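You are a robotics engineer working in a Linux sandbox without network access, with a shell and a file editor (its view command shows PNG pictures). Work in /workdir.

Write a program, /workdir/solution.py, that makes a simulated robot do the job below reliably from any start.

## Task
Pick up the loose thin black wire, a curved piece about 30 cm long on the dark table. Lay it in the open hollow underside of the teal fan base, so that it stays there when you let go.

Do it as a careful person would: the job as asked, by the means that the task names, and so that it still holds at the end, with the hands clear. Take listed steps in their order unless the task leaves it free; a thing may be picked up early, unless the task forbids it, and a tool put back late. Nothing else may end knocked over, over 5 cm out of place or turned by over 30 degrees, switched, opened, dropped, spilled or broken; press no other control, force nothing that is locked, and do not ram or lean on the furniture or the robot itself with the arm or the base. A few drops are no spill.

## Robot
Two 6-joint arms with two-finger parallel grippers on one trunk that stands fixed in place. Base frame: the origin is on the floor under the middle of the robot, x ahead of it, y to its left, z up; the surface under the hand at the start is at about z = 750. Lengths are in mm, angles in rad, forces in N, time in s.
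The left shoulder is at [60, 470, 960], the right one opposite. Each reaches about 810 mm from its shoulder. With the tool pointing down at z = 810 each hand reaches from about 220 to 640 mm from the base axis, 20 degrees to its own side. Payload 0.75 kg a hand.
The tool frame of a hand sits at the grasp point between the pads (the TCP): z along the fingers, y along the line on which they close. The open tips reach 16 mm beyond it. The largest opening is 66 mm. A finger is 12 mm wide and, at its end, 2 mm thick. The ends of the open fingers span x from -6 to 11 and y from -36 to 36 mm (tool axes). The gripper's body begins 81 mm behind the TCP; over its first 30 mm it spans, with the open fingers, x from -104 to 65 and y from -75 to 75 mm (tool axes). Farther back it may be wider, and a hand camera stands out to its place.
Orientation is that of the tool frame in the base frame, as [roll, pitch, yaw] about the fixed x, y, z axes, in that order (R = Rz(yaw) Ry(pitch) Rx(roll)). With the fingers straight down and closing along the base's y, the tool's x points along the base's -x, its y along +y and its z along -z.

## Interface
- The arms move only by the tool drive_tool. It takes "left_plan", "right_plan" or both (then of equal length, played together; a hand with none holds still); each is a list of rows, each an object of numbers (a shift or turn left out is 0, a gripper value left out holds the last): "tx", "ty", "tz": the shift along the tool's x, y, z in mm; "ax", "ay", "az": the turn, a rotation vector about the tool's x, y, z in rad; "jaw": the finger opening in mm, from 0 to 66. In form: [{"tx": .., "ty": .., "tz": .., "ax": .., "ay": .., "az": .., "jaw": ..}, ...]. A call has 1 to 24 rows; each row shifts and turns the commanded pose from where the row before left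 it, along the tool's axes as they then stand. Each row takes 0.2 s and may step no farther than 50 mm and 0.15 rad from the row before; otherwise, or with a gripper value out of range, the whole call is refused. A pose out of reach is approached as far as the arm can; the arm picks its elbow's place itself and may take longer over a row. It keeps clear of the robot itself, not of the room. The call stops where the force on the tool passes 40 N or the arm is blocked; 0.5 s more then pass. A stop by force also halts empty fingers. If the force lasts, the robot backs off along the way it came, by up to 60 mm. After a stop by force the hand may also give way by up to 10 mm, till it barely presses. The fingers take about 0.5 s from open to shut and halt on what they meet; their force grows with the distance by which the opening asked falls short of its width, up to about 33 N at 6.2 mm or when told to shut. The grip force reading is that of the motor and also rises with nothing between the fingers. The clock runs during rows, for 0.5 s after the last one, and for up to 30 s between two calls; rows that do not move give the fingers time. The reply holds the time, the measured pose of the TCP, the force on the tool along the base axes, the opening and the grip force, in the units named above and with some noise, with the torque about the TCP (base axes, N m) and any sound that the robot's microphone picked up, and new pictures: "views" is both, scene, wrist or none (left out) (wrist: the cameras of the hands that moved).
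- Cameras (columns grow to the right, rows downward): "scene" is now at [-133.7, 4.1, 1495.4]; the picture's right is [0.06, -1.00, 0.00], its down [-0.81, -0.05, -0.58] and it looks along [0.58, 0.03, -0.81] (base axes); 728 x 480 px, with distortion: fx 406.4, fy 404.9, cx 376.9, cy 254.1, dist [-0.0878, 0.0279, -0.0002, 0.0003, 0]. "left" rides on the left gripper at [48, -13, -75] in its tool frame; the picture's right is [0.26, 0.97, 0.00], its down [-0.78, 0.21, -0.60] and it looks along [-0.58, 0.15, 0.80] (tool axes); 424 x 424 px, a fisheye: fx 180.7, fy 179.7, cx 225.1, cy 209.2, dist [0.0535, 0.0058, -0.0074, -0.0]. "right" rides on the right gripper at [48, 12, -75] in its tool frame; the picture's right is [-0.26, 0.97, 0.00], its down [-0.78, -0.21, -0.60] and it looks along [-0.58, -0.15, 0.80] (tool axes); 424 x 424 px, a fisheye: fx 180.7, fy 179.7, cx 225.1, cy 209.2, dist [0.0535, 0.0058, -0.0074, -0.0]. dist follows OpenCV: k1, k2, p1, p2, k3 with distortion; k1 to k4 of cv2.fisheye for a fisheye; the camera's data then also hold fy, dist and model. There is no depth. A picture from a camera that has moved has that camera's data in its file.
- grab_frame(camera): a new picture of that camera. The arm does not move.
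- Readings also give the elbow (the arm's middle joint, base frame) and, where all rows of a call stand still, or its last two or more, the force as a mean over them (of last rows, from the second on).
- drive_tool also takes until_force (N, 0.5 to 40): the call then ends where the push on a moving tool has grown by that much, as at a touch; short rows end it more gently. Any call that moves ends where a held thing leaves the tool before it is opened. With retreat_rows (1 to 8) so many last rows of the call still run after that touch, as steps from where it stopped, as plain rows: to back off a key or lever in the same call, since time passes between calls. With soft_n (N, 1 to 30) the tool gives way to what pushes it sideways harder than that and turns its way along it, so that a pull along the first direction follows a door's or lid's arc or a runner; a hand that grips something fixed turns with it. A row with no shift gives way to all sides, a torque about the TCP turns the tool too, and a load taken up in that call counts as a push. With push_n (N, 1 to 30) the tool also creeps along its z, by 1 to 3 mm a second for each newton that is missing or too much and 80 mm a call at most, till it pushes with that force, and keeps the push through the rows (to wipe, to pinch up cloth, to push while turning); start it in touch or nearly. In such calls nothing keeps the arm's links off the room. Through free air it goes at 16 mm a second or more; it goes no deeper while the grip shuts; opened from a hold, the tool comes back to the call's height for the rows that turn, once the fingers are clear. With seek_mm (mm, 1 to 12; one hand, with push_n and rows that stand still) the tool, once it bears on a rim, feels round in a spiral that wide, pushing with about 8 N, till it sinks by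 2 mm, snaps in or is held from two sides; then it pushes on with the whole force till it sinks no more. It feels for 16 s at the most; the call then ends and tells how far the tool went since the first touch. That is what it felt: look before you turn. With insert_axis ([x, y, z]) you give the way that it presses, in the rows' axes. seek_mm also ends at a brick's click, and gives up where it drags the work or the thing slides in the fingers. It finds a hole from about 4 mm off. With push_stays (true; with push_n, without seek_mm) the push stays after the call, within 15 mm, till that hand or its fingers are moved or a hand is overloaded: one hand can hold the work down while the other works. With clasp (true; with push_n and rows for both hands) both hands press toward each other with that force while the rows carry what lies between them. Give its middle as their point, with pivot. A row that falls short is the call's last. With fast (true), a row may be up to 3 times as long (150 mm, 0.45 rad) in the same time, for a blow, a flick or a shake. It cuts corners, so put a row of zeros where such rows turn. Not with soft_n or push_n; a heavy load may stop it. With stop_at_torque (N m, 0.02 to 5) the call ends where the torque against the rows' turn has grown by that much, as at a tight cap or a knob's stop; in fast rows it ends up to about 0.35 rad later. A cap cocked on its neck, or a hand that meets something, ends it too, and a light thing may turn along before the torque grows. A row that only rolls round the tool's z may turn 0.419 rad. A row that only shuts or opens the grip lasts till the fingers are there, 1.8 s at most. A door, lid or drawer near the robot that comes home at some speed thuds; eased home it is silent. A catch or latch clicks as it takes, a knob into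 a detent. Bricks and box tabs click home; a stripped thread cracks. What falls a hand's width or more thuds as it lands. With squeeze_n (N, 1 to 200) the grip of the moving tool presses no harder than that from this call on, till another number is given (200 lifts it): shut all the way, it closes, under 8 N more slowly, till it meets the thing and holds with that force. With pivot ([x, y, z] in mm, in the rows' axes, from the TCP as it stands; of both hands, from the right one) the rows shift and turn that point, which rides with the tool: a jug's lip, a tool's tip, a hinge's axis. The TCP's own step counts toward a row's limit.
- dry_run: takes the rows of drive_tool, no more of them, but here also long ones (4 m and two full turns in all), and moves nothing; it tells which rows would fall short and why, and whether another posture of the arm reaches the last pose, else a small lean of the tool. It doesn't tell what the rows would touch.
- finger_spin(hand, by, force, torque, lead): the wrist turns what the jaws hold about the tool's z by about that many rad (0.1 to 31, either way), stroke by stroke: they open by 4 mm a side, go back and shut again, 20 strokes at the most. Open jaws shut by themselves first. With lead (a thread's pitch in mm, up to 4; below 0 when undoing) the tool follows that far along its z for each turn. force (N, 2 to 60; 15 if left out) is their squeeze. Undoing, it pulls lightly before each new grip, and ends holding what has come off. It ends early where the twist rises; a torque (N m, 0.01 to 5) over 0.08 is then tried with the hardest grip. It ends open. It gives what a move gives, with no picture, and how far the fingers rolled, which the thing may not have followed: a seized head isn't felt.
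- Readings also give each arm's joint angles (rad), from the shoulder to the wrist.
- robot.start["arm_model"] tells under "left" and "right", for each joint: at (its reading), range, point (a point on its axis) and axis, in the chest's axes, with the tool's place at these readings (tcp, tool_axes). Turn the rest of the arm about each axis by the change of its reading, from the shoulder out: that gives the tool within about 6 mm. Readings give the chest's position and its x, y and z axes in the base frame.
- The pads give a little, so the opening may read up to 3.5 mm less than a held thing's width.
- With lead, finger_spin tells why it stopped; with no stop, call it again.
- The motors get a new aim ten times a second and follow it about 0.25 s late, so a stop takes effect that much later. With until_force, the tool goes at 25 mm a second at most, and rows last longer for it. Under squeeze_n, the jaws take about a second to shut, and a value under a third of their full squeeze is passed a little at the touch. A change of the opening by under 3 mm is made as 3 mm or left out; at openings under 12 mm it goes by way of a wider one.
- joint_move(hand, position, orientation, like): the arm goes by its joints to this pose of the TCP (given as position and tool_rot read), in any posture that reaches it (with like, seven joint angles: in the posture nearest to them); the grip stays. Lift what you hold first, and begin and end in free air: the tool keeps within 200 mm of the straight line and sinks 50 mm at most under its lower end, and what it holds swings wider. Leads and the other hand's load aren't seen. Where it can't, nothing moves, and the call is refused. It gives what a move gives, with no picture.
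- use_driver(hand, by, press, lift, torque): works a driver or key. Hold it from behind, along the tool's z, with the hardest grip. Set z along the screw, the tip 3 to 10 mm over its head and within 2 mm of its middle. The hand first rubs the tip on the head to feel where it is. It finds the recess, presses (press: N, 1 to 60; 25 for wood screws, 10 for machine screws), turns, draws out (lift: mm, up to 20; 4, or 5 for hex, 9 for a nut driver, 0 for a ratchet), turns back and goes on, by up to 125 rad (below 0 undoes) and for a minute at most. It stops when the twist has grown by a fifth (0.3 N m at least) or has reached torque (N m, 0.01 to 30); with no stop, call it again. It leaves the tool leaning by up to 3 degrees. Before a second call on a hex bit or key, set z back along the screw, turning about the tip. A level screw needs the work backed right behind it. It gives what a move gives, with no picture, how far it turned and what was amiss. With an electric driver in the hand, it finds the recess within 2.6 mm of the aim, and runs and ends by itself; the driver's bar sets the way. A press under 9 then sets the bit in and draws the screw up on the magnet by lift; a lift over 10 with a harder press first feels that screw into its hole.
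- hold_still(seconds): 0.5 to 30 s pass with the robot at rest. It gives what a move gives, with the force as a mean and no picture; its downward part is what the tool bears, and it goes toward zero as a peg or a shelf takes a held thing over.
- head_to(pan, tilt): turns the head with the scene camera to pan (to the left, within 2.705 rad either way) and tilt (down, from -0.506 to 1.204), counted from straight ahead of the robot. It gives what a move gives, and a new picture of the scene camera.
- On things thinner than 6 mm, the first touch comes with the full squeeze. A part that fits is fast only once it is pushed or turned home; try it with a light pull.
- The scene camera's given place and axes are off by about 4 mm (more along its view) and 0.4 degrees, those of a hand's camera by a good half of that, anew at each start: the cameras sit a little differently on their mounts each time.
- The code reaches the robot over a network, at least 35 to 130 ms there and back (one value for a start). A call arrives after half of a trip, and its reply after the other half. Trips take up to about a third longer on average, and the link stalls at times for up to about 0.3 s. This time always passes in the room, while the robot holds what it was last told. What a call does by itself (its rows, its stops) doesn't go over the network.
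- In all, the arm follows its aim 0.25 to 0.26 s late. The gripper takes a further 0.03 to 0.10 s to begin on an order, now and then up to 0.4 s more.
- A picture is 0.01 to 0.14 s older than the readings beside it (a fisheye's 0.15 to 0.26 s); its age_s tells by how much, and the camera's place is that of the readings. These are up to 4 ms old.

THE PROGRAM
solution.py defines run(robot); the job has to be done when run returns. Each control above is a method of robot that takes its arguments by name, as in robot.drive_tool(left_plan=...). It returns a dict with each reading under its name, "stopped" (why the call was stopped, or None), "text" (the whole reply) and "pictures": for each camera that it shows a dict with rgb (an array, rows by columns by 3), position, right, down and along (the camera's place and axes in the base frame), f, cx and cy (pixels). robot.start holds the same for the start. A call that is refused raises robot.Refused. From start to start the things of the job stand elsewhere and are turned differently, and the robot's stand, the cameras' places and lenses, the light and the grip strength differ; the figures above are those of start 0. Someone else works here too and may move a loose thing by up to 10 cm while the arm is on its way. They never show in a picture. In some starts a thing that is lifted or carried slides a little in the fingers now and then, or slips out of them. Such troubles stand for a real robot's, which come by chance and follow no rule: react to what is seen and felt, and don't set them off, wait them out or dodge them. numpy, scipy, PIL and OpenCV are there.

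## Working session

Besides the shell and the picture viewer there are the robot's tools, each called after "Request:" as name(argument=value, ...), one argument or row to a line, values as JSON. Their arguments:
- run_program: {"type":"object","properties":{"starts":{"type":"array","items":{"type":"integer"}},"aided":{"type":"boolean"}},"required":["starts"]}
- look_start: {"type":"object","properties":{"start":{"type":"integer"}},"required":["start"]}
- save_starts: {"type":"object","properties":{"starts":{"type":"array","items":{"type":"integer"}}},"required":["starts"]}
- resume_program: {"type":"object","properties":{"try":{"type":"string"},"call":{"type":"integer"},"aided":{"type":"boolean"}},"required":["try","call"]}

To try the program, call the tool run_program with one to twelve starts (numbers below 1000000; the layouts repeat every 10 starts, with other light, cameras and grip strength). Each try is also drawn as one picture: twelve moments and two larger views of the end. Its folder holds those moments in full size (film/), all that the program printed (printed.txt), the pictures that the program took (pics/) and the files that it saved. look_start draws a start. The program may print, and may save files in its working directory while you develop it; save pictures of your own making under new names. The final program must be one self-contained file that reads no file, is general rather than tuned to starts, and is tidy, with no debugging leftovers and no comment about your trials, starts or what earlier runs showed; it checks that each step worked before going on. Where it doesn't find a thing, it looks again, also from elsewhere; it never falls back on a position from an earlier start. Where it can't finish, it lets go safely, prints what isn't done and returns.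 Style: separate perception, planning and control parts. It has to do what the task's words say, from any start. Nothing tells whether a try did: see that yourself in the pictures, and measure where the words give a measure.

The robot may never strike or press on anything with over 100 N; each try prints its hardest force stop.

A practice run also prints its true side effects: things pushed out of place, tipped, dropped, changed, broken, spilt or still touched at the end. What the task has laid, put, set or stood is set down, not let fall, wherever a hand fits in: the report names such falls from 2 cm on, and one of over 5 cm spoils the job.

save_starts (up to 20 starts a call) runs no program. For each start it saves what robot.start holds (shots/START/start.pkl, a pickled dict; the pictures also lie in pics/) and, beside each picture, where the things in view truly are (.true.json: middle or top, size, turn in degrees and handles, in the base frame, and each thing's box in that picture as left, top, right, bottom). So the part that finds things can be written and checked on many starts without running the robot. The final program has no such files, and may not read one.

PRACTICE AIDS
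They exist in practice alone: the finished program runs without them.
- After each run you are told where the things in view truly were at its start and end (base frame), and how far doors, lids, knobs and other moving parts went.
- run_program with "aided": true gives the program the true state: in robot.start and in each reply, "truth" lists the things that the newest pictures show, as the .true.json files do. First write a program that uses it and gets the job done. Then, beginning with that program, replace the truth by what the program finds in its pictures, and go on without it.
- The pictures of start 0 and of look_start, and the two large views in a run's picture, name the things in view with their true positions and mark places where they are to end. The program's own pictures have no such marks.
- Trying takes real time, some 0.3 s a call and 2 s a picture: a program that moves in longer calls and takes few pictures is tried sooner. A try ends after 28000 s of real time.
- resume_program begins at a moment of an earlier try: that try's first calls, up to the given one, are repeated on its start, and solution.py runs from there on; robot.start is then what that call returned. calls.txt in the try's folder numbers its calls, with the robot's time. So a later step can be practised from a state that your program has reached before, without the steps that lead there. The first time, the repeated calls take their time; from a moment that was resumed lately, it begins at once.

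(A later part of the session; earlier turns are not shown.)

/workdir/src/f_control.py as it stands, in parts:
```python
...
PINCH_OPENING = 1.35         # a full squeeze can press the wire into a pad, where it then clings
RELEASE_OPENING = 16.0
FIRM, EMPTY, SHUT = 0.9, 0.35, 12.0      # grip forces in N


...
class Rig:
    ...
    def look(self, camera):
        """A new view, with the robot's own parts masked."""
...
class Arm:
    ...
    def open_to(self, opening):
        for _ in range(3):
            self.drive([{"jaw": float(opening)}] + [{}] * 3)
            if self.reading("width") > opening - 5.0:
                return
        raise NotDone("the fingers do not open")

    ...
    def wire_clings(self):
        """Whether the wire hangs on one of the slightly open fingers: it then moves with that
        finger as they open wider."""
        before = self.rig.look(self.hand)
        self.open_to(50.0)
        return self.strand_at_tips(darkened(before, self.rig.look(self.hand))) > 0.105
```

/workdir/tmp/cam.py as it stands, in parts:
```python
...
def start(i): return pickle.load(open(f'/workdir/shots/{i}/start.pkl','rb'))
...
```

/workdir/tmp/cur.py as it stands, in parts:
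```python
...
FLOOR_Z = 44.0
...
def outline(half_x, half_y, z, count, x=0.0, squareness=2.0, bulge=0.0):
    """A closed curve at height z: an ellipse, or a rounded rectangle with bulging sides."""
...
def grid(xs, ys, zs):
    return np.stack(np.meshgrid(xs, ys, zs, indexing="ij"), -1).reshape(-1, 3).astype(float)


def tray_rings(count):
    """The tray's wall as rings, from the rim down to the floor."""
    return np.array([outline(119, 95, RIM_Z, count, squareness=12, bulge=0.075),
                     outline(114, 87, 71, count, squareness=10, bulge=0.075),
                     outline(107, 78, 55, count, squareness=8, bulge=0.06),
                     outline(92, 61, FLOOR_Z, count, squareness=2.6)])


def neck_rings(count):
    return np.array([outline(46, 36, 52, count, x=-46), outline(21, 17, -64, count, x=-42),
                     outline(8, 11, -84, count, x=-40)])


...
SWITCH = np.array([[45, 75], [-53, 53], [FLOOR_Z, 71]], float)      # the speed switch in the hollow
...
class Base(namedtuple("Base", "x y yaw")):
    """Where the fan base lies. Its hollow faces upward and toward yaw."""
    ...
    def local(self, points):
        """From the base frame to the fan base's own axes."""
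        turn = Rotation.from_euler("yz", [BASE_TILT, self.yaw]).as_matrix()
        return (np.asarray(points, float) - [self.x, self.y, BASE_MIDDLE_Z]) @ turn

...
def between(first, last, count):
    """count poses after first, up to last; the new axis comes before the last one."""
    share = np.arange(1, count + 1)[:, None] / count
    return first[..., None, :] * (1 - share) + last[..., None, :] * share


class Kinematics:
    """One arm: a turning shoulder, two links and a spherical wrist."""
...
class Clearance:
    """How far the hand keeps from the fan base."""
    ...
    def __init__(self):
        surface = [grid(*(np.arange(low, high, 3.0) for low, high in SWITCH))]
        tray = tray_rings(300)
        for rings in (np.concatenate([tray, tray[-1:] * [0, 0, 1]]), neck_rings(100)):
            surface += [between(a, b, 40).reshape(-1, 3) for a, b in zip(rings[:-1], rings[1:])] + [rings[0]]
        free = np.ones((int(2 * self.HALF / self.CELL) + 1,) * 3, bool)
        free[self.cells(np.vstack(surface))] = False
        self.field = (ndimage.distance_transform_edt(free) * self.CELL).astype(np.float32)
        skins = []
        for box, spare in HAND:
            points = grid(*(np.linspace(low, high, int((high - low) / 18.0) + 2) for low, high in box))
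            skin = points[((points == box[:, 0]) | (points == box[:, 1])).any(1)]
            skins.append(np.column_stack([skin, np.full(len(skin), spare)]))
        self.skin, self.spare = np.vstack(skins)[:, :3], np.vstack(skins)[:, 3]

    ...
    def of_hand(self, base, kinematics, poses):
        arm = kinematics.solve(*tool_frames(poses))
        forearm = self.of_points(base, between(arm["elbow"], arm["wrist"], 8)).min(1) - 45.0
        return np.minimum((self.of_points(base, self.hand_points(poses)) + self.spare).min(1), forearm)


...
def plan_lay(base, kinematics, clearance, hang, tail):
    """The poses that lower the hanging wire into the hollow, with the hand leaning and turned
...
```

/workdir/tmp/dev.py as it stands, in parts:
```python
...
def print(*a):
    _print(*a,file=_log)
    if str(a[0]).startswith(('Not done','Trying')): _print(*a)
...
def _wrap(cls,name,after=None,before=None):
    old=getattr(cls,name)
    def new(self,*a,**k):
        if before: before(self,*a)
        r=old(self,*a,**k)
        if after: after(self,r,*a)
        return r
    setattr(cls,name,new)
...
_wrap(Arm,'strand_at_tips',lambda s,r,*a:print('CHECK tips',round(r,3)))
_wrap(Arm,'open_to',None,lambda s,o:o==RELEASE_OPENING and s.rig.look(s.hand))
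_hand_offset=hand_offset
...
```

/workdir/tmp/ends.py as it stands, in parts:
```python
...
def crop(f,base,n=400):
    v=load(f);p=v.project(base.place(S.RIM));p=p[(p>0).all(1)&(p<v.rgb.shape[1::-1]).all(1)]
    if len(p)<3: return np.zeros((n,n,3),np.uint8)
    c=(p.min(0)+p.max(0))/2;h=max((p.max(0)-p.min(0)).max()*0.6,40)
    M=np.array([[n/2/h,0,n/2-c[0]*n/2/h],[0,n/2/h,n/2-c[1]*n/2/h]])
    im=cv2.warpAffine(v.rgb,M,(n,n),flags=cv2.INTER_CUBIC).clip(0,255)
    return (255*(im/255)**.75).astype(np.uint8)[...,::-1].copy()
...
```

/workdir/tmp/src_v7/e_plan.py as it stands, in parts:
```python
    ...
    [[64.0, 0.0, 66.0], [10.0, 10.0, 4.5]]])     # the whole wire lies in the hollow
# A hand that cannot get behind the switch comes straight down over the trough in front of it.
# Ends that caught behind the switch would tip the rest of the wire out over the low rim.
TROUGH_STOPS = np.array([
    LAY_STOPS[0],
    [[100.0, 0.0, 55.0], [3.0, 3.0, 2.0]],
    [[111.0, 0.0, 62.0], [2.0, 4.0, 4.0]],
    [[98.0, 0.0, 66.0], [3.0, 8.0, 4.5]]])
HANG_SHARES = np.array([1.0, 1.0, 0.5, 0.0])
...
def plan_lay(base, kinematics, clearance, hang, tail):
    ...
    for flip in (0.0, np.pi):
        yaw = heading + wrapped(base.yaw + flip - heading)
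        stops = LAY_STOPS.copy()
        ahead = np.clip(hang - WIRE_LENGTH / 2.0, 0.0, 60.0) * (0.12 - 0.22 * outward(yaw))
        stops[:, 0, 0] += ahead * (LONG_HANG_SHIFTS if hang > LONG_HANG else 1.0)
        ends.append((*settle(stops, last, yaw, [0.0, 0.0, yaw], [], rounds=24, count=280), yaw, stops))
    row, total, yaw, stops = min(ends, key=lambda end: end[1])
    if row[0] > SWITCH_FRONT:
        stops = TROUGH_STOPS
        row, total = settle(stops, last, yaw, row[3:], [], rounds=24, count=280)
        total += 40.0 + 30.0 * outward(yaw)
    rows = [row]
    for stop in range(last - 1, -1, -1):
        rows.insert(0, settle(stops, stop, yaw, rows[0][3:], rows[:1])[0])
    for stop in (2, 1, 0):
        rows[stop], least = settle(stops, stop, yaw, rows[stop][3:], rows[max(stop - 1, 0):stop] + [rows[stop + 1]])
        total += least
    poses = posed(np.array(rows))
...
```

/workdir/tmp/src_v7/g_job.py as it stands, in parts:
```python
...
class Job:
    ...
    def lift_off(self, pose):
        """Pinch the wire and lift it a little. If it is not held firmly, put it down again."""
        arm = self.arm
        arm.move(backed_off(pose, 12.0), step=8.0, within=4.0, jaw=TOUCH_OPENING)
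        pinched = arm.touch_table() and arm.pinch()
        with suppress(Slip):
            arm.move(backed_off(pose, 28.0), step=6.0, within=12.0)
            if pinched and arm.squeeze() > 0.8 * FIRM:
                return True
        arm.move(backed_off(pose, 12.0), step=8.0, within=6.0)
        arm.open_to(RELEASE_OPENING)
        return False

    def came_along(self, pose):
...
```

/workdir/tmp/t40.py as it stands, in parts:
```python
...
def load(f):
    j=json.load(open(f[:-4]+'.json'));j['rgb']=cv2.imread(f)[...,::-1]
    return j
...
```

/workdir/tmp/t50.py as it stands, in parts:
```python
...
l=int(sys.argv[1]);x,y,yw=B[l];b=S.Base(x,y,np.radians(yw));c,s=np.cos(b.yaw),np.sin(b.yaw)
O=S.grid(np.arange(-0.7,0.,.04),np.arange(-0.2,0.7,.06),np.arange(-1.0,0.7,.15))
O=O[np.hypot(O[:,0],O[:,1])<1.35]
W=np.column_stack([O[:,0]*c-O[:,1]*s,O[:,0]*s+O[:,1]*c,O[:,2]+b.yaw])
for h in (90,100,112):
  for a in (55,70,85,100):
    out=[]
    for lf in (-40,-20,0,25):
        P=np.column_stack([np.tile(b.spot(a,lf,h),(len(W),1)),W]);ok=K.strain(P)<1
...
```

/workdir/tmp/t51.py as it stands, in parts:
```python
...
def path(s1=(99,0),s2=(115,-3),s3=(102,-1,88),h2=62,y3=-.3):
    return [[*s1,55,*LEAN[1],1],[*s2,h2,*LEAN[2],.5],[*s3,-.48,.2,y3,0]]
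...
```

```bash
cd /workdir && export OMP_NUM_THREADS=1 OPENBLAS_NUM_THREADS=1 && rm -rf tmp/src_v8 && cp -r src tmp/src_v8 && cat > tmp/t56.py <<'E'
import sys,pickle,numpy as np,importlib.util,glob,os
os.chdir('/workdir');os.system('cat src/[a-g]_*.py > tmp/cur.py')
spec=importlib.util.spec_from_file_location('s','/workdir/tmp/cur.py');S=importlib.util.module_from_spec(spec);spec.loader.exec_module(S)
B={0:(562,151,-7),1:(535,103,172),2:(474,188,-176),3:(547,140,-176),4:(544,145,-11),5:(481,188,166),6:(476,138,-7),7:(428,46,83),8:(473,180,-89),9:(516,193,3)}
st=pickle.load(open(sorted(glob.glob('shots/*/start.pkl'))[0],'rb'))
K=S.Kinematics(st,'left');C=S.Clearance()
for l in map(int,sys.argv[1:]):
    x,y,yw=B[l];b=S.Base(x,y,np.radians(yw));c,s=np.cos(b.yaw),np.sin(b.yaw)
    for tail in (1,-1):
        p=S.plan_lay(b,K,C,float(os.environ.get('HANG',185)),tail)
        print(l,tail,f'gap {p.clearance:.0f} strain {p.strain:.0f} cost {p.cost:.0f} out {tail*np.cos(p.poses[-1,5]-b.yaw):.1f}',[(round((q[0]-x)*c+(q[1]-y)*s),round(-(q[0]-x)*s+(q[1]-y)*c),round(q[2]-750)) for q in p.poses],np.round([p.poses[-1,3]*c+p.poses[-1,4]*s,-p.poses[-1,3]*s+p.poses[-1,4]*c,p.poses[-1,5]-b.yaw],2))
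E
python3 tmp/t56.py 0 4 9 6 7 8 1
python3 - <<'E'
import re
p='/workdir/src/a_head.py';s=open(p).read()
s=s.replace("outline(46, 36, 52, count, x=-46)","outline(44.5, 35, FLOOR_Z + 1, count, x=-46)")
open(p,'w').write(s)
p='/workdir/src/e_plan.py';s=open(p).read()
old=s[s.index("        surface = [grid(*(np.arange(low, high, 3.0)"):s.index("        free = np.ones(")]
new='''        rings = np.concatenate([tray_rings(300), neck_rings(300)])
        surface = [grid(*(np.arange(low, high, 3.0) for low, high in SWITCH)), rings[0],
                   between(rings[:-1], rings[1:], 40).reshape(-1, 3)]
'''
s=s.replace(old,new)
open(p,'w').write(s)
E
echo; python3 tmp/t56.py 0 4 9 6 7 8 1; python3 tmp/t50.py 4;  python3 tmp/t50.py 0
```

```text
0 1 gap 20 strain 0 cost 208 out 1.0 [(59, 0, 335), (100, 0, 240), (114, 1, 161), (102, 0, 89)] [-0.51  0.27 -0.2 ]
0 -1 gap 20 strain 0 cost 148 out -1.0 [(59, 0, 335), (100, 0, 240), (118, -4, 153), (101, -1, 90)] [-0.51  0.29 -0.21]
4 1 gap 22 strain 0 cost 175 out 1.0 [(60, 0, 335), (100, 0, 240), (114, 0, 151), (104, -1, 87)] [-0.5   0.19 -0.3 ]
4 -1 gap 22 strain 0 cost 121 out -1.0 [(60, 0, 335), (100, 0, 240), (115, -3, 153), (101, -1, 85)] [-0.46  0.26 -0.27]
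9 1 gap 31 strain 0 cost 36 out 1.0 [(57, 0, 334), (68, 0, 240), (72, 2, 161), (83, 1, 73)] [-0.08  0.23 -0.11]
9 -1 gap 28 strain 0 cost 33 out -1.0 [(66, 0, 335), (77, 0, 240), (76, 0, 160), (95, -1, 72)] [-0.23  0.23 -0.15]
6 1 gap 31 strain 0 cost 38 out 1.0 [(57, 0, 335), (68, 0, 240), (75, -1, 158), (88, 2, 74)] [-0.12  0.24 -0.1 ]
6 -1 gap 28 strain 0 cost 35 out -1.0 [(65, 0, 335), (77, 0, 240), (78, 2, 161), (95, 0, 72)] [-0.23  0.22 -0.15]
7 1 gap 32 strain 0 cost 5 out 1.0 [(64, 0, 334), (68, 0, 240), (67, 0, 159), (64, 0, 71)] [0.12 0.03 0.03]
7 -1 gap 32 strain 0 cost 4 out -1.0 [(74, 1, 335), (77, 0, 240), (75, 0, 158), (70, -2, 71)] [0.07 0.02 0.03]
8 1 gap 32 strain 0 cost 8 out 1.0 [(58, 0, 335), (68, 0, 240), (67, 0, 158), (70, -1, 72)] [ 0.07 -0.15  0.08]
8 -1 gap 32 strain 0 cost 7 out -1.0 [(67, 0, 335), (77, 0, 240), (76, 0, 158), (75, -1, 71)] [ 0.01 -0.13  0.05]
1 1 gap 32 strain 0 cost 6 out 1.0 [(66, 0, 335), (68, 0, 240), (66, 0, 158), (63, 1, 70)] [ 0.15  0.   -6.26]
1 -1 gap 32 strain 0 cost 6 out -1.0 [(76, -1, 335), (77, 0, 240), (75, 0, 158), (76, 0, 71)] [ 0.03 -0.   -6.29]

0 1 gap 20 strain 0 cost 195 out 1.0 [(55, 0, 335), (68, 0, 240), (112, 5, 163), (101, -8, 86)] [-0.52  0.28 -0.23]
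0 -1 gap 20 strain 0 cost 128 out -1.0 [(60, 0, 335), (99, 0, 240), (116, 0, 154), (101, -7, 86)] [-0.52  0.28 -0.23]
4 1 gap 20 strain 0 cost 172 out 1.0 [(55, 0, 335), (68, 0, 240), (111, 0, 158), (97, -8, 80)] [-0.45  0.26 -0.25]
4 -1 gap 20 strain 0 cost 143 out -1.0 [(65, 0, 335), (77, 0, 240), (111, 5, 163), (99, -7, 80)] [-0.47  0.22 -0.21]
9 1 gap 26 strain 0 cost 45 out 1.0 [(57, 0, 335), (68, 0, 240), (75, 2, 159), (95, -3, 73)] [-0.28  0.21 -0.19]
9 -1 gap 26 strain 0 cost 39 out -1.0 [(65, 0, 335), (77, 0, 240), (77, 2, 160), (96, 0, 72)] [-0.29  0.19 -0.19]
6 1 gap 23 strain 0 cost 49 out 1.0 [(57, 0, 335), (68, 0, 240), (76, -1, 157), (96, -1, 73)] [-0.29  0.2  -0.21]
6 -1 gap 26 strain 0 cost 41 out -1.0 [(67, 0, 335), (77, 0, 240), (78, 2, 159), (96, -1, 73)] [-0.29  0.2  -0.2 ]
7 1 gap 32 strain 0 cost 5 out 1.0 [(64, 0, 335), (68, 0, 240), (67, 0, 159), (62, -1, 69)] [ 0.14 -0.02 -0.03]
7 -1 gap 32 strain 0 cost 4 out -1.0 [(73, 0, 335), (77, 0, 240), (75, 0, 158), (70, 0, 71)] [ 0.08  0.02 -0.02]
8 1 gap 31 strain 0 cost 9 out 1.0 [(59, 0, 335), (68, 0, 240), (67, 0, 159), (61, -3, 70)] [ 0.13 -0.17  0.09]
8 -1 gap 32 strain 0 cost 7 out -1.0 [(68, 0, 335), (77, 0, 240), (76, 0, 158), (74, -3, 71)] [ 0.   -0.13  0.11]
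1 1 gap 32 strain 0 cost 5 out 1.0 [(65, 0, 335), (68, 0, 240), (66, 0, 159), (61, 0, 69)] [ 0.14  0.   -6.3 ]
1 -1 gap 32 strain 0 cost 6 out -1.0 [(75, 0, 335), (77, 0, 240), (75, 0, 159), (70, 0, 71)] [ 0.06  0.02 -6.3 ]
305.853249124478 299.99056651834906 199.71041535182883 [ 60.  470.  959.9] 3.05433 2.19911
90 55    4 [-0.3, 0.5, -0.5]        4 [-0.3, 0.5, -0.5]        4 [-0.2, 0.3, -0.7]        4 [-0.3, 0.1, 0.7]     
90 70   11 [-0.3, 0.6, -0.4]        6 [-0.3, 0.5, -0.4]        4 [-0.4, 0.3, -0.4]        4 [-0.5, -0.1, 0.4]    
90 85   20 [-0.3, 0.6, -0.4]       16 [-0.4, 0.4, -0.4]       13 [-0.3, 0.4, -0.1]       10 [-0.5, -0.1, -0.2]   
90 100   24 [-0.4, 0.6, -0.4]       25 [-0.5, 0.3, -0.2]       23 [-0.5, 0.2, -0.2]       22 [-0.5, -0.1, -0.1]   
100 55    4 [-0.3, 0.4, -0.4]        4 [-0.2, 0.5, -1.0]        4 [-0.2, 0.5, 0.7]         4 [-0.4, 0.2, -0.7]    
100 70    4 [-0.5, 0.2, -1.0]        6 [-0.3, 0.6, -0.5]        4 [-0.5, 0.2, 0.1]         4 [-0.5, -0.2, -0.2]   
100 85   18 [-0.3, 0.6, -0.4]       13 [-0.4, 0.5, -0.4]       13 [-0.3, 0.5, 0.1]         8 [-0.4, 0.2, 0.1]     
100 100   29 [-0.4, 0.6, -0.4]       23 [-0.5, 0.5, -0.2]       20 [-0.5, 0.3, -0.2]       18 [-0.6, -0.1, -0.2]   
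112 55    4 [-0.4, 0.1, 0.2]         4 [-0.5, -0.0, 0.1]        4 [-0.5, -0.0, -0.1]       6 [-0.2, 0.4, -1.0]    
112 70    6 [-0.4, 0.6, -0.7]        7 [-0.3, 0.6, -0.7]        4 [-0.5, -0.0, -0.7]       8 [-0.2, 0.6, 0.7]     
112 85   16 [-0.4, 0.6, -0.5]       14 [-0.3, 0.6, -0.7]       12 [-0.3, 0.5, -0.1]        9 [-0.3, 0.3, 0.5]     
112 100   24 [-0.5, 0.6, -0.4]       20 [-0.5, 0.4, -0.5]       20 [-0.4, 0.5, 0.1]        15 [-0.4, 0.5, 0.4]     
305.853249124478 299.99056651834906 199.71041535182883 [ 60.  470.  959.9] 3.05433 2.19911
90 55    0 [-0.7, -0.2, -1.0]       4 [-0.3, 0.5, -0.5]        0 [-0.7, -0.2, -1.0]       4 [-0.3, 0.1, 0.7]     
90 70    8 [-0.3, 0.6, -0.4]        4 [-0.4, 0.3, -0.4]        4 [-0.4, 0.3, -0.4]        4 [-0.4, 0.1, 0.4]     
90 85   16 [-0.4, 0.6, -0.4]       13 [-0.4, 0.5, -0.2]       11 [-0.4, 0.3, -0.4]        8 [-0.5, 0.0, -0.1]    
90 100   22 [-0.5, 0.4, -0.1]       23 [-0.5, 0.4, -0.2]       20 [-0.6, 0.1, -0.1]       18 [-0.6, -0.0, -0.1]   
100 55    4 [-0.3, 0.6, -0.8]        4 [-0.2, 0.6, -1.0]        0 [-0.7, -0.2, -1.0]       4 [-0.4, 0.2, -0.7]    
100 70    4 [-0.5, 0.2, -1.0]        6 [-0.3, 0.6, -0.5]        4 [-0.5, 0.2, 0.1]         4 [-0.4, 0.0, -0.1]    
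100 85   14 [-0.4, 0.6, -0.4]       13 [-0.4, 0.5, -0.4]        9 [-0.4, 0.5, 0.1]         6 [-0.5, -0.1, -0.2]   
100 100   22 [-0.5, 0.5, -0.2]       22 [-0.5, 0.5, -0.2]       20 [-0.5, 0.3, -0.1]       17 [-0.6, -0.0, -0.1]   
112 55    4 [-0.4, 0.3, -0.5]        4 [-0.5, -0.0, 0.1]        4 [-0.5, -0.0, -0.1]       6 [-0.2, 0.4, -1.0]    
112 70    6 [-0.4, 0.6, -0.7]        4 [-0.5, 0.5, -0.2]        4 [-0.5, -0.0, -0.7]       6 [-0.3, 0.6, -0.8]    
112 85   13 [-0.4, 0.6, -0.5]       11 [-0.4, 0.6, -0.7]        9 [-0.4, 0.5, -0.7]        8 [-0.3, 0.5, 0.5]     
112 100   24 [-0.5, 0.6, -0.4]       20 [-0.5, 0.5, -0.4]       18 [-0.5, 0.5, 0.1]        14 [-0.5, 0.3, 0.2]     
```

```bash
cd /workdir && export OMP_NUM_THREADS=1 OPENBLAS_NUM_THREADS=1 && cat > tmp/t57.py <<'E'
import sys,pickle,numpy as np,importlib.util,glob,os
os.chdir('/workdir')
def load(f):
    spec=importlib.util.spec_from_file_location('s',f);S=importlib.util.module_from_spec(spec);spec.loader.exec_module(S);return S
S=load('tmp/cur.py');O=load('tmp/final_v5.py')
st=pickle.load(open(sorted(glob.glob('shots/*/start.pkl'))[0],'rb'))
K=S.Kinematics(st,'left');C=S.Clearance();CO=O.Clearance()
b=S.Base(516,193,np.radians(3))
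p=O.plan_lay(b,K,CO,185.,1)
print(CO.of_hand(b,K,p.poses),C.of_hand(b,K,p.poses))
d=C.field-CO.field
print(d.min(),d.max())
i=np.unravel_index(d.argmin(),d.shape);print(np.array(i)*4-240)
for M,c in ((O,CO),(S,C)):
  for k in range(6):
    rs=np.random.default_rng(k);bb=S.Base(516+rs.normal()*2,193+rs.normal()*2,np.radians(3+rs.normal()))
    p=M.plan_lay(bb,K,c,185.,1);q=p.poses[-1]
    print(round(p.cost),round(p.clearance),np.round([q[0]-bb.x,q[1]-bb.y,q[2]-750]),np.round(q[3:],2))
  print()
E
python3 tmp/t57.py; python3 - <<'E'
import sys,glob,os,cv2,numpy as np
os.chdir('/workdir');sys.path.insert(0,'/workdir/tmp');import ends as E
t=[]
for d in ['044_start140','044_start144','045_start150','045_start154','046_start2160','046_start6164','047_start144','047_start154','047_start6164','049_start144']:
    d='runs/'+d;s=int(d.split('start')[-1]);b=E.B[s%10];base=E.S.Base(b[0],b[1],np.radians(b[2]))
    f=sorted(glob.glob(d+'/pics/*_left.png'))[-1]
    im=E.crop(f,base,320);cv2.putText(im,f'{s} {os.path.basename(f)[:-4]}',(4,16),0,.55,(0,255,255),1);t.append(im)
cv2.imwrite('tmp/m.png',np.vstack([np.hstack(t[i:i+5]) for i in range(0,len(t),5)]))
E
```

```text
[144.90524292 100.          44.89988708  32.        ] [144.90524292 100.          44.89988708  32.        ]
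-4.0 32.24903
[-84 -16  28]
35 31 [83.  5. 74.] [-0.1   0.25 -0.06]
36 31 [82.  5. 73.] [-0.09  0.24 -0.07]
37 31 [82.  6. 73.] [-0.09  0.24 -0.07]
38 31 [83.  3. 75.] [-0.09  0.28 -0.07]
32 31 [75.  7. 74.] [-0.01  0.25 -0.03]
36 31 [83.  6. 73.] [-0.1   0.22 -0.06]

35 31 [83.  4. 74.] [-0.09  0.24 -0.08]
45 26 [95.  4. 73.] [-0.29  0.19 -0.14]
48 26 [95.  3. 73.] [-0.3   0.19 -0.16]
50 23 [95.  3. 73.] [-0.3   0.19 -0.15]
43 26 [96.  6. 72.] [-0.3   0.19 -0.12]
47 26 [96.  4. 73.] [-0.3   0.18 -0.16]
```

View /workdir/tmp/m.png

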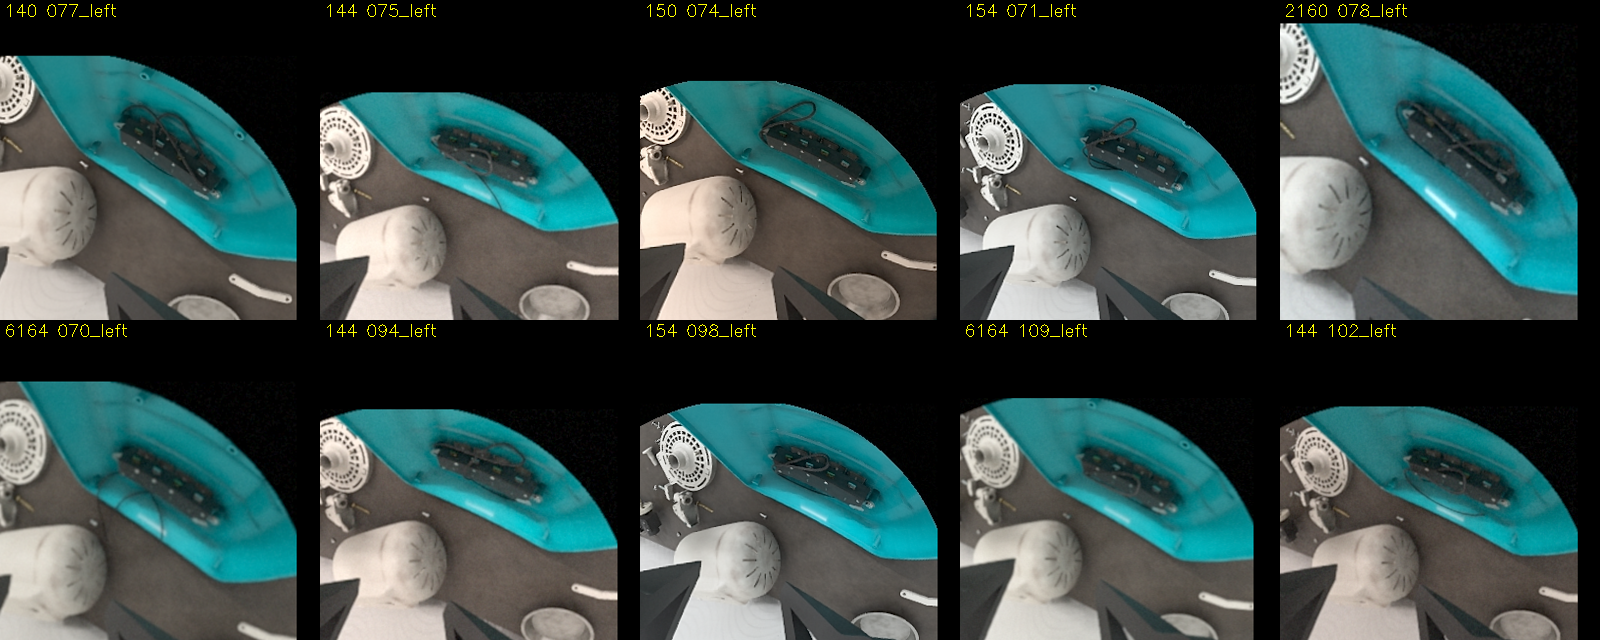

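```bash
cd /workdir && export OMP_NUM_THREADS=1 OPENBLAS_NUM_THREADS=1 && cp tmp/src_v8/*.py src/ && sed -i 's/for h in (90,100,112)/for h in (72,82,92)/; s/for a in (55,70,85,100)/for a in (80,88,96,104)/; s/for lf in (-40,-20,0,25)/for lf in (-50,-35,-20,0)/; s/np.arange(-0.2,0.7,.06)/np.arange(-0.0,0.85,.06)/' tmp/t50.py && python3 tmp/t50.py 4; python3 tmp/t50.py 0
```

```text
305.853249124478 299.99056651834906 199.71041535182883 [ 60.  470.  959.9] 3.05433 2.19911
72 80    4 [-0.5, 0.3, 0.7]         8 [-0.3, 0.5, -0.4]        8 [-0.4, 0.3, 0.4]         6 [-0.4, 0.1, -0.1]    
72 88    8 [-0.4, 0.4, -0.1]        8 [-0.4, 0.4, -0.4]       11 [-0.4, 0.3, 0.5]        10 [-0.4, 0.3, -0.2]    
72 96    8 [-0.5, 0.4, -0.8]       10 [-0.4, 0.5, -0.4]       12 [-0.5, 0.3, 0.5]        11 [-0.5, 0.2, -0.4]    
72 104    9 [-0.5, 0.5, -0.2]       12 [-0.5, 0.4, -0.4]       12 [-0.5, 0.3, -0.5]       14 [-0.5, 0.3, -0.2]    
82 80   12 [-0.3, 0.6, 0.4]        11 [-0.4, 0.4, -0.1]       11 [-0.4, 0.3, -0.2]       12 [-0.3, 0.3, -0.2]    
82 88   12 [-0.4, 0.5, -0.4]       16 [-0.4, 0.4, 0.4]        14 [-0.4, 0.3, 0.5]        15 [-0.4, 0.2, -0.2]    
82 96   12 [-0.5, 0.4, 0.1]        16 [-0.5, 0.4, 0.1]        16 [-0.5, 0.3, -0.2]       16 [-0.4, 0.3, -0.2]    
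82 104   16 [-0.5, 0.5, -0.4]       18 [-0.5, 0.4, -0.2]       18 [-0.5, 0.4, -0.2]       20 [-0.5, 0.2, -0.2]    
92 80   13 [-0.3, 0.6, 0.4]        13 [-0.3, 0.6, -0.4]       13 [-0.3, 0.5, -0.4]        8 [-0.4, 0.4, 0.1]     
92 88   16 [-0.4, 0.6, -0.4]       16 [-0.4, 0.5, -0.4]       16 [-0.4, 0.4, -0.4]       13 [-0.4, 0.4, -0.2]    
92 96   20 [-0.5, 0.5, -0.1]       22 [-0.4, 0.5, -0.4]       22 [-0.4, 0.4, -0.4]       18 [-0.4, 0.4, -0.1]    
92 104   22 [-0.5, 0.5, -0.1]       23 [-0.5, 0.4, -0.1]       25 [-0.5, 0.4, -0.2]       25 [-0.5, 0.2, -0.1]    
305.853249124478 299.99056651834906 199.71041535182883 [ 60.  470.  959.9] 3.05433 2.19911
72 80    4 [-0.4, 0.7, 0.5]         4 [-0.5, 0.3, 0.7]         4 [-0.4, 0.3, -0.7]        4 [-0.5, 0.2, -1.0]    
72 88    4 [-0.7, 0.3, -0.2]        4 [-0.5, 0.3, -0.1]        6 [-0.5, 0.3, -0.2]        7 [-0.4, 0.3, -0.2]    
72 96    4 [-0.5, 0.5, -0.8]        4 [-0.6, 0.2, -0.1]        8 [-0.5, 0.4, -0.2]        8 [-0.5, 0.3, -0.2]    
72 104    4 [-0.6, 0.4, -0.1]        8 [-0.5, 0.4, -0.1]        9 [-0.5, 0.4, -0.2]       11 [-0.5, 0.3, -0.2]    
82 80    8 [-0.4, 0.6, 0.4]         8 [-0.4, 0.4, 0.4]         9 [-0.4, 0.4, -0.4]        8 [-0.4, 0.2, -0.2]    
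82 88    8 [-0.5, 0.5, -0.1]        8 [-0.5, 0.4, 0.1]        11 [-0.5, 0.4, -0.2]       10 [-0.5, 0.2, -0.2]    
82 96    9 [-0.5, 0.5, -0.2]       11 [-0.5, 0.4, -0.2]       13 [-0.5, 0.4, -0.4]       12 [-0.5, 0.2, -0.2]    
82 104    9 [-0.6, 0.4, -0.1]       13 [-0.5, 0.5, -0.4]       13 [-0.5, 0.5, -1.0]       13 [-0.5, 0.2, -0.2]    
92 80    9 [-0.4, 0.6, 0.4]        12 [-0.4, 0.5, -0.4]        9 [-0.4, 0.5, -0.4]        8 [-0.4, 0.4, 0.1]     
92 88   12 [-0.4, 0.7, 0.4]        14 [-0.5, 0.4, 0.4]        13 [-0.5, 0.4, -0.2]       13 [-0.5, 0.3, -0.1]    
92 96   13 [-0.5, 0.5, -0.2]       16 [-0.5, 0.4, -0.2]       18 [-0.5, 0.4, -0.2]       17 [-0.5, 0.2, -0.2]    
92 104   16 [-0.6, 0.4, 0.1]        20 [-0.5, 0.4, -0.1]       20 [-0.5, 0.4, -0.2]       20 [-0.5, 0.2, -0.2]    
```

```bash
cd /workdir && export OMP_NUM_THREADS=1 OPENBLAS_NUM_THREADS=1 && python3 - <<'E'
p='/workdir/src/e_plan.py';s=open(p).read()
s=s.replace('''# A hand that cannot get behind the switch comes straight down over the trough in front of it.
# Ends that caught behind the switch would tip the rest of the wire out over the low rim.
''','''# A hand that cannot get behind the switch comes straight down over the trough in front of it.
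# Ends that caught behind the switch would tip the rest of the wire out over the low rim. The hand
# ends to one side, so that the fold which it holds lies down along the trough.
''')
s=s.replace('''    [[111.0, 0.0, 62.0], [2.0, 4.0, 4.0]],
    [[98.0, 0.0, 66.0], [3.0, 8.0, 4.5]]])''','''    [[109.0, 0.0, 62.0], [2.0, 4.0, 4.0]],
    [[94.0, 30.0, 66.0], [3.0, 4.0, 4.5]]])''')
s=s.replace('''        stops = TROUGH_STOPS
''','''        stops = TROUGH_STOPS.copy()
        stops[:, 0, 1] *= -np.sign(base.local(kinematics.shoulder)[1])      # the side away from the arm
''')
open(p,'w').write(s)
p='/workdir/src/f_control.py';s=open(p).read()
s=s.replace('''RELEASE_OPENING = 16.0
''','''RELEASE_OPENING = 16.0
CLEAR_OPENING = 40.0         # the rising fingers do not brush the wire that they have let go
''')
s=s.replace('''        """Whether the wire hangs on one of the slightly open fingers: it then moves with that
        finger as they open wider."""
''','''        """Whether the wire hangs on one of the open fingers: it then moves with that finger."""
        self.open_to(RELEASE_OPENING)
''')
open(p,'w').write(s)
p='/workdir/src/g_job.py';s=open(p).read()
s=s.replace('''        arm.open_to(RELEASE_OPENING)
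        self.grip = None
''','''        arm.open_to(CLEAR_OPENING)
        self.grip = None
''')
open(p,'w').write(s)
p='/workdir/tmp/dev.py';s=open(p).read()
s=s.replace("_wrap(Arm,'open_to',None,lambda s,o:o==RELEASE_OPENING and s.rig.look(s.hand))","_wrap(Arm,'open_to',lambda s,r,o:o==CLEAR_OPENING and s.rig.look(s.hand),lambda s,o:o==CLEAR_OPENING and s.rig.look(s.hand))")
open(p,'w').write(s)
E
python3 tmp/t56.py 0 4; HANG=220 python3 tmp/t56.py 0 4; sh tmp/build.sh
```

```text
0 1 gap 20 strain 0 cost 226 out 0.9 [(59, 0, 335), (100, 0, 241), (111, -1, 156), (98, -27, 91)] [-0.5   0.41 -0.33]
0 -1 gap 20 strain 0 cost 157 out -0.9 [(60, 0, 335), (99, 0, 240), (114, 1, 161), (99, -27, 91)] [-0.51  0.41 -0.33]
4 1 gap 22 strain 0 cost 192 out 0.9 [(60, 0, 335), (100, 0, 240), (111, 0, 154), (96, -27, 88)] [-0.43  0.42 -0.35]
4 -1 gap 22 strain 0 cost 135 out -0.9 [(59, 0, 335), (100, 0, 240), (112, 0, 154), (96, -26, 88)] [-0.43  0.41 -0.35]
0 1 gap 20 strain 0 cost 224 out 0.9 [(59, 0, 370), (100, 0, 275), (111, -1, 171), (98, -29, 92)] [-0.5   0.4  -0.33]
0 -1 gap 20 strain 0 cost 169 out -1.0 [(59, 0, 370), (99, 0, 275), (111, -1, 172), (98, -26, 91)] [-0.51  0.38 -0.32]
4 1 gap 22 strain 0 cost 202 out 0.9 [(59, 0, 370), (100, 0, 275), (112, -4, 172), (96, -27, 88)] [-0.44  0.41 -0.35]
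4 -1 gap 22 strain 0 cost 138 out -0.9 [(59, 0, 370), (100, 0, 275), (112, -1, 170), (97, -27, 88)] [-0.44  0.42 -0.33]
```

Request:
run_program(
  starts=[144,6164,104,174,184,194,170,180,190,200],
  aided=true,
)

```text
start 144: the program ran to its end; ended at 120 s after 81 calls; force stops 0; side effects: none; picture: runs/055_start144/film.png
truly, at the start (base frame, mm): black wire middle [250.0, 233.0, 751.0]; fan base middle [544.0, 145.0, 785.0], turned -11.0 degrees; insulating tape middle [490.0, 610.0, 759.0], turned -90.0 degrees; pliers middle [321.0, 642.0, 758.0], turned 0.0 degrees; front cover middle [628.0, -94.0, 765.0], turned -74.0 degrees
truly, at the end (base frame, mm): black wire middle [652.0, 78.0, 775.0]; fan base middle [544.0, 145.0, 785.0], turned -11.0 degrees; pliers middle [321.0, 642.0, 758.0], turned 0.0 degrees; insulating tape middle [490.0, 610.0, 759.0], turned -90.0 degrees; yellow screwdriver middle [574.0, -418.0, 758.0], turned -51.0 degrees; capacitor middle [619.0, -442.0, 761.0], turned -14.0 degrees; paint brush middle [560.0, 705.0, 757.0], turned 7.0 degrees
truly, parts that move: medium key slides from 0 (shut) to 6 (open) mm: -0 at the start, -0 to -0 on the way, -0 at the end; high key slides from 0 (shut) to 6 (open) mm: -0 at the start, -0 to -0 on the way, -0 at the end; low key slides from 0 (shut) to 6 (open) mm: -0 at the start, -0 to -0 on the way, -0 at the end; off key slides from 0 (shut) to 6 (open) mm: -0 at the start, -0 to -0 on the way, -0 at the end
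Not done: the wire is not known to lie in the fan base, because a piece too short to be gripped hangs over the rim.

start 6164: the program ran to its end; ended at 125 s after 88 calls; force stops 0; side effects: none; picture: runs/055_start6164/film.png
truly, at the start (base frame, mm): black wire middle [250.0, 233.0, 751.0]; fan base middle [544.0, 145.0, 785.0], turned -11.0 degrees; yellow screwdriver middle [574.0, -418.0, 758.0], turned -51.0 degrees; capacitor middle [619.0, -442.0, 761.0], turned -14.0 degrees; insulating tape middle [490.0, 610.0, 759.0], turned -90.0 degrees; pliers middle [321.0, 642.0, 758.0], turned 0.0 degrees; guard nut middle [703.0, -525.0, 757.0], turned -90.0 degrees; bottom plate middle [721.0, -642.0, 798.0], turned -83.0 degrees; rear guard middle [704.0, -687.0, 815.0], turned -90.0 degrees; paint brush middle [560.0, 705.0, 757.0], turned 7.0 degrees; swing knob middle [616.0, -185.0, 758.0], turned -95.0 degrees
truly, at the end (base frame, mm): black wire middle [659.0, 93.0, 777.0]; fan base middle [544.0, 145.0, 785.0], turned -11.0 degrees; yellow screwdriver middle [574.0, -418.0, 758.0], turned -51.0 degrees; capacitor middle [619.0, -442.0, 761.0], turned -14.0 degrees; pliers middle [321.0, 642.0, 758.0], turned 0.0 degrees; insulating tape middle [490.0, 610.0, 759.0], turned -90.0 degrees; guard nut middle [703.0, -525.0, 757.0], turned -90.0 degrees; bottom plate middle [721.0, -642.0, 798.0], turned -83.0 degrees; paint brush middle [560.0, 705.0, 757.0], turned 7.0 degrees; rear guard middle [704.0, -687.0, 815.0], turned -90.0 degrees; swing knob middle [616.0, -185.0, 758.0], turned -95.0 degrees
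truly, parts that move: off key slides from 0 (shut) to 6 (open) mm: -0 at the start, -0 to -0 on the way, -0 at the end; low key slides from 0 (shut) to 6 (open) mm: -0 at the start, -0 to -0 on the way, -0 at the end; medium key slides from 0 (shut) to 6 (open) mm: -0 at the start, -0 to -0 on the way, -0 at the end; high key slides from 0 (shut) to 6 (open) mm: -0 at the start, -0 to -0 on the way, -0 at the end

start 104: the program ran to its end; ended at 119 s after 75 calls; force stops 0; side effects: none; picture: runs/055_start104/film.png
truly, at the start (base frame, mm): black wire middle [250.0, 233.0, 751.0]; fan base middle [544.0, 145.0, 785.0], turned -11.0 degrees; front cover middle [628.0, -94.0, 765.0], turned -74.0 degrees
truly, at the end (base frame, mm): black wire middle [658.0, 93.0, 777.0]; fan base middle [544.0, 145.0, 785.0], turned -11.0 degrees; pliers middle [321.0, 642.0, 758.0], turned 0.0 degrees; insulating tape middle [490.0, 610.0, 759.0], turned -90.0 degrees; yellow screwdriver middle [574.0, -418.0, 758.0], turned -51.0 degrees; capacitor middle [619.0, -442.0, 761.0], turned -14.0 degrees; paint brush middle [560.0, 705.0, 757.0], turned 7.0 degrees
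truly, parts that move: low key slides from 0 (shut) to 6 (open) mm: -0 at the start, -0 to -0 on the way, -0 at the end; medium key slides from 0 (shut) to 6 (open) mm: -0 at the start, -0 to -0 on the way, -0 at the end; high key slides from 0 (shut) to 6 (open) mm: -0 at the start, -0 to -0 on the way, -0 at the end; off key slides from 0 (shut) to 6 (open) mm: -0 at the start, -0 to -0 on the way, -0 at the end
Not done: the wire is not known to lie in the fan base, because a piece too short to be gripped hangs over the rim.

start 174: the program ran to its end; ended at 124 s after 89 calls; force stops 0; side effects: none; picture: runs/055_start174/film.png
truly, at the start (base frame, mm): black wire middle [250.0, 233.0, 751.0]; fan base middle [544.0, 145.0, 785.0], turned -11.0 degrees; front cover middle [628.0, -94.0, 765.0], turned -74.0 degrees
truly, at the end (base frame, mm): black wire middle [661.0, 94.0, 778.0]; fan base middle [544.0, 145.0, 785.0], turned -11.0 degrees; pliers middle [321.0, 642.0, 758.0], turned 0.0 degrees; insulating tape middle [490.0, 610.0, 759.0], turned -90.0 degrees; yellow screwdriver middle [574.0, -418.0, 758.0], turned -51.0 degrees; capacitor middle [619.0, -442.0, 761.0], turned -14.0 degrees; paint brush middle [560.0, 705.0, 757.0], turned 7.0 degrees
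truly, parts that move: low key slides from 0 (shut) to 6 (open) mm: -0 at the start, -0 to -0 on the way, -0 at the end; medium key slides from 0 (shut) to 6 (open) mm: -0 at the start, -0 to -0 on the way, -0 at the end; high key slides from 0 (shut) to 6 (open) mm: -0 at the start, -0 to -0 on the way, -0 at the end; off key slides from 0 (shut) to 6 (open) mm: -0 at the start, -0 to -0 on the way, -0 at the end
Not done: the wire is not known to lie in the fan base, because a piece too short to be gripped hangs over the rim.

start 184: the program ran to its end; ended at 100 s after 71 calls; force stops 0; side effects: none; picture: runs/055_start184/film.png
truly, at the start (base frame, mm): black wire middle [250.0, 233.0, 751.0]; fan base middle [544.0, 145.0, 785.0], turned -11.0 degrees; front cover middle [628.0, -94.0, 765.0], turned -74.0 degrees
truly, at the end (base frame, mm): black wire middle [654.0, 95.0, 773.0]; fan base middle [544.0, 145.0, 785.0], turned -11.0 degrees; pliers middle [321.0, 642.0, 758.0], turned 0.0 degrees; insulating tape middle [490.0, 610.0, 759.0], turned -90.0 degrees; yellow screwdriver middle [574.0, -418.0, 758.0], turned -51.0 degrees; capacitor middle [619.0, -442.0, 761.0], turned -14.0 degrees; paint brush middle [560.0, 705.0, 757.0], turned 7.0 degrees
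truly, parts that move: low key slides from 0 (shut) to 6 (open) mm: -0 at the start, -0 to -0 on the way, -0 at the end; medium key slides from 0 (shut) to 6 (open) mm: -0 at the start, -0 to -0 on the way, -0 at the end; off key slides from 0 (shut) to 6 (open) mm: -0 at the start, -0 to -0 on the way, -0 at the end; high key slides from 0 (shut) to 6 (open) mm: -0 at the start, -0 to -0 on the way, -0 at the end
Not done: the wire is not known to lie in the fan base, because a piece too short to be gripped hangs over the rim.

start 194: the program ran to its end; ended at 94 s after 70 calls; force stops 0; side effects: none; picture: runs/055_start194/film.png
truly, at the start (base frame, mm): black wire middle [250.0, 233.0, 751.0]; fan base middle [544.0, 145.0, 785.0], turned -11.0 degrees; front cover middle [628.0, -94.0, 765.0], turned -74.0 degrees
truly, at the end (base frame, mm): black wire middle [623.0, 89.0, 777.0]; fan base middle [544.0, 145.0, 785.0], turned -11.0 degrees; pliers middle [321.0, 642.0, 758.0], turned 0.0 degrees; insulating tape middle [490.0, 610.0, 759.0], turned -90.0 degrees; yellow screwdriver middle [574.0, -418.0, 758.0], turned -51.0 degrees; capacitor middle [619.0, -442.0, 761.0], turned -14.0 degrees; paint brush middle [560.0, 705.0, 757.0], turned 7.0 degrees
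truly, parts that move: low key slides from 0 (shut) to 6 (open) mm: -0 at the start, -0 to -0 on the way, -0 at the end; off key slides from 0 (shut) to 6 (open) mm: -0 at the start, -0 to -0 on the way, -0 at the end; medium key slides from 0 (shut) to 6 (open) mm: -0 at the start, -0 to -0 on the way, -0 at the end; high key slides from 0 (shut) to 6 (open) mm: -0 at the start, -0 to -0 on the way, -0 at the end

start 170: the program ran to its end; ended at 142 s after 96 calls; force stops 0; side effects: none; picture: runs/055_start170/film.png
truly, at the start (base frame, mm): black wire middle [250.0, 233.0, 751.0]; fan base middle [562.0, 151.0, 785.0], turned -7.0 degrees; pliers middle [321.0, 642.0, 758.0], turned 0.0 degrees; insulating tape middle [490.0, 610.0, 759.0], turned -90.0 degrees
truly, at the end (base frame, mm): black wire middle [644.0, 105.0, 780.0]; fan base middle [562.0, 151.0, 785.0], turned -7.0 degrees; pliers middle [321.0, 642.0, 758.0], turned 0.0 degrees; insulating tape middle [490.0, 610.0, 759.0], turned -90.0 degrees; yellow screwdriver middle [574.0, -418.0, 758.0], turned -51.0 degrees; capacitor middle [619.0, -442.0, 761.0], turned -14.0 degrees; paint brush middle [560.0, 705.0, 757.0], turned 7.0 degrees
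truly, parts that move: crank wheel turns from 0 (shut) to 360 (open) degrees: 0 at the start, 0 to 0 on the way, 0 at the end; high key slides from 0 (shut) to 6 (open) mm: -0 at the start, -0 to -0 on the way, -0 at the end; medium key slides from 0 (shut) to 6 (open) mm: -0 at the start, -0 to -0 on the way, -0 at the end; low key slides from 0 (shut) to 6 (open) mm: -0 at the start, -0 to -0 on the way, -0 at the end; off key slides from 0 (shut) to 6 (open) mm: -0 at the start, -0 to -0 on the way, -0 at the end
Trying again: the fan base is not where it was seen.

start 180: the program ran to its end; ended at 127 s after 99 calls; force stops 0; side effects: none; picture: runs/055_start180/film.png
truly, at the start (base frame, mm): black wire middle [250.0, 233.0, 751.0]; fan base middle [562.0, 151.0, 785.0], turned -7.0 degrees
truly, at the end (base frame, mm): black wire middle [647.0, 99.0, 781.0]; fan base middle [562.0, 151.0, 785.0], turned -7.0 degrees; pliers middle [321.0, 642.0, 758.0], turned 0.0 degrees; insulating tape middle [490.0, 610.0, 759.0], turned -90.0 degrees; yellow screwdriver middle [574.0, -418.0, 758.0], turned -51.0 degrees; capacitor middle [619.0, -442.0, 761.0], turned -14.0 degrees; paint brush middle [560.0, 705.0, 757.0], turned 7.0 degrees
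truly, parts that move: high key slides from 0 (shut) to 6 (open) mm: -0 at the start, -0 to -0 on the way, -0 at the end; low key slides from 0 (shut) to 6 (open) mm: -0 at the start, -0 to -0 on the way, -0 at the end; medium key slides from 0 (shut) to 6 (open) mm: -0 at the start, -0 to -0 on the way, -0 at the end; off key slides from 0 (shut) to 6 (open) mm: -0 at the start, -0 to -0 on the way, -0 at the end; crank wheel turns from 0 (shut) to 360 (open) degrees: 0 at the start, 0 to 0 on the way, 0 at the end

start 190: the program ran to its end; ended at 264 s after 168 calls; force stops 0; side effects: none; picture: runs/055_start190/film.png
truly, at the start (base frame, mm): black wire middle [250.0, 233.0, 751.0]; fan base middle [562.0, 151.0, 785.0], turned -7.0 degrees; pliers middle [321.0, 642.0, 758.0], turned 0.0 degrees
truly, at the end (base frame, mm): black wire middle [220.0, 275.0, 754.0]; fan base middle [562.0, 151.0, 785.0], turned -7.0 degrees; pliers middle [321.0, 642.0, 758.0], turned 0.0 degrees; insulating tape middle [490.0, 610.0, 759.0], turned -90.0 degrees; yellow screwdriver middle [574.0, -418.0, 758.0], turned -51.0 degrees; capacitor middle [619.0, -442.0, 761.0], turned -14.0 degrees; paint brush middle [560.0, 705.0, 757.0], turned 7.0 degrees
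Trying again: the fan base is not where it was seen.
Trying again: the fan base is not where it was seen.
Trying again: the fan base is not where it was seen.
Trying again: the fan base is not where it was seen.
Trying again: the fan base is not where it was seen.
Trying again: the fan base is not where it was seen.
Trying again: the fan base is not where it was seen.
Not done: the wire is not known to lie in the fan base, because the fan base is not where it was seen.

start 200: the program ran to its end; ended at 113 s after 85 calls; force stops 0; side effects: none; picture: runs/055_start200/film.png
truly, at the start (base frame, mm): black wire middle [250.0, 233.0, 751.0]; fan base middle [562.0, 151.0, 785.0], turned -7.0 degrees; yellow screwdriver middle [574.0, -418.0, 758.0], turned -51.0 degrees; capacitor middle [619.0, -442.0, 761.0], turned -14.0 degrees; capacitor lead middle [678.0, -436.0, 755.0]; guard nut middle [703.0, -525.0, 757.0], turned -90.0 degrees; white motor lead middle [700.0, -334.0, 762.0]; yellow motor lead middle [698.0, -333.0, 758.0]; bottom plate middle [721.0, -642.0, 798.0], turned -83.0 degrees; red motor lead middle [708.0, -336.0, 758.0]; rear guard middle [704.0, -687.0, 815.0], turned -90.0 degrees; pliers middle [321.0, 642.0, 758.0], turned 0.0 degrees
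truly, at the end (base frame, mm): black wire middle [648.0, 102.0, 780.0]; fan base middle [562.0, 151.0, 785.0], turned -7.0 degrees; yellow screwdriver middle [574.0, -418.0, 758.0], turned -51.0 degrees; capacitor middle [619.0, -442.0, 761.0], turned -14.0 degrees; pliers middle [321.0, 642.0, 758.0], turned 0.0 degrees; insulating tape middle [490.0, 610.0, 759.0], turned -90.0 degrees; guard nut middle [703.0, -525.0, 757.0], turned -90.0 degrees; white motor lead middle [700.0, -334.0, 762.0]; yellow motor lead middle [698.0, -333.0, 758.0]; bottom plate middle [721.0, -642.0, 798.0], turned -83.0 degrees; paint brush middle [560.0, 705.0, 757.0], turned 7.0 degrees; rear guard middle [704.0, -687.0, 815.0], turned -90.0 degrees; swing knob middle [616.0, -185.0, 758.0], turned -95.0 degrees
truly, parts that move: high key slides from 0 (shut) to 6 (open) mm: -0 at the start, -0 to -0 on the way, -0 at the end; medium key slides from 0 (shut) to 6 (open) mm: -0 at the start, -0 to -0 on the way, -0 at the end; low key slides from 0 (shut) to 6 (open) mm: -0 at the start, -0 to -0 on the way, -0 at the end; off key slides from 0 (shut) to 6 (open) mm: -0 at the start, -0 to -0 on the way, -0 at the end
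```

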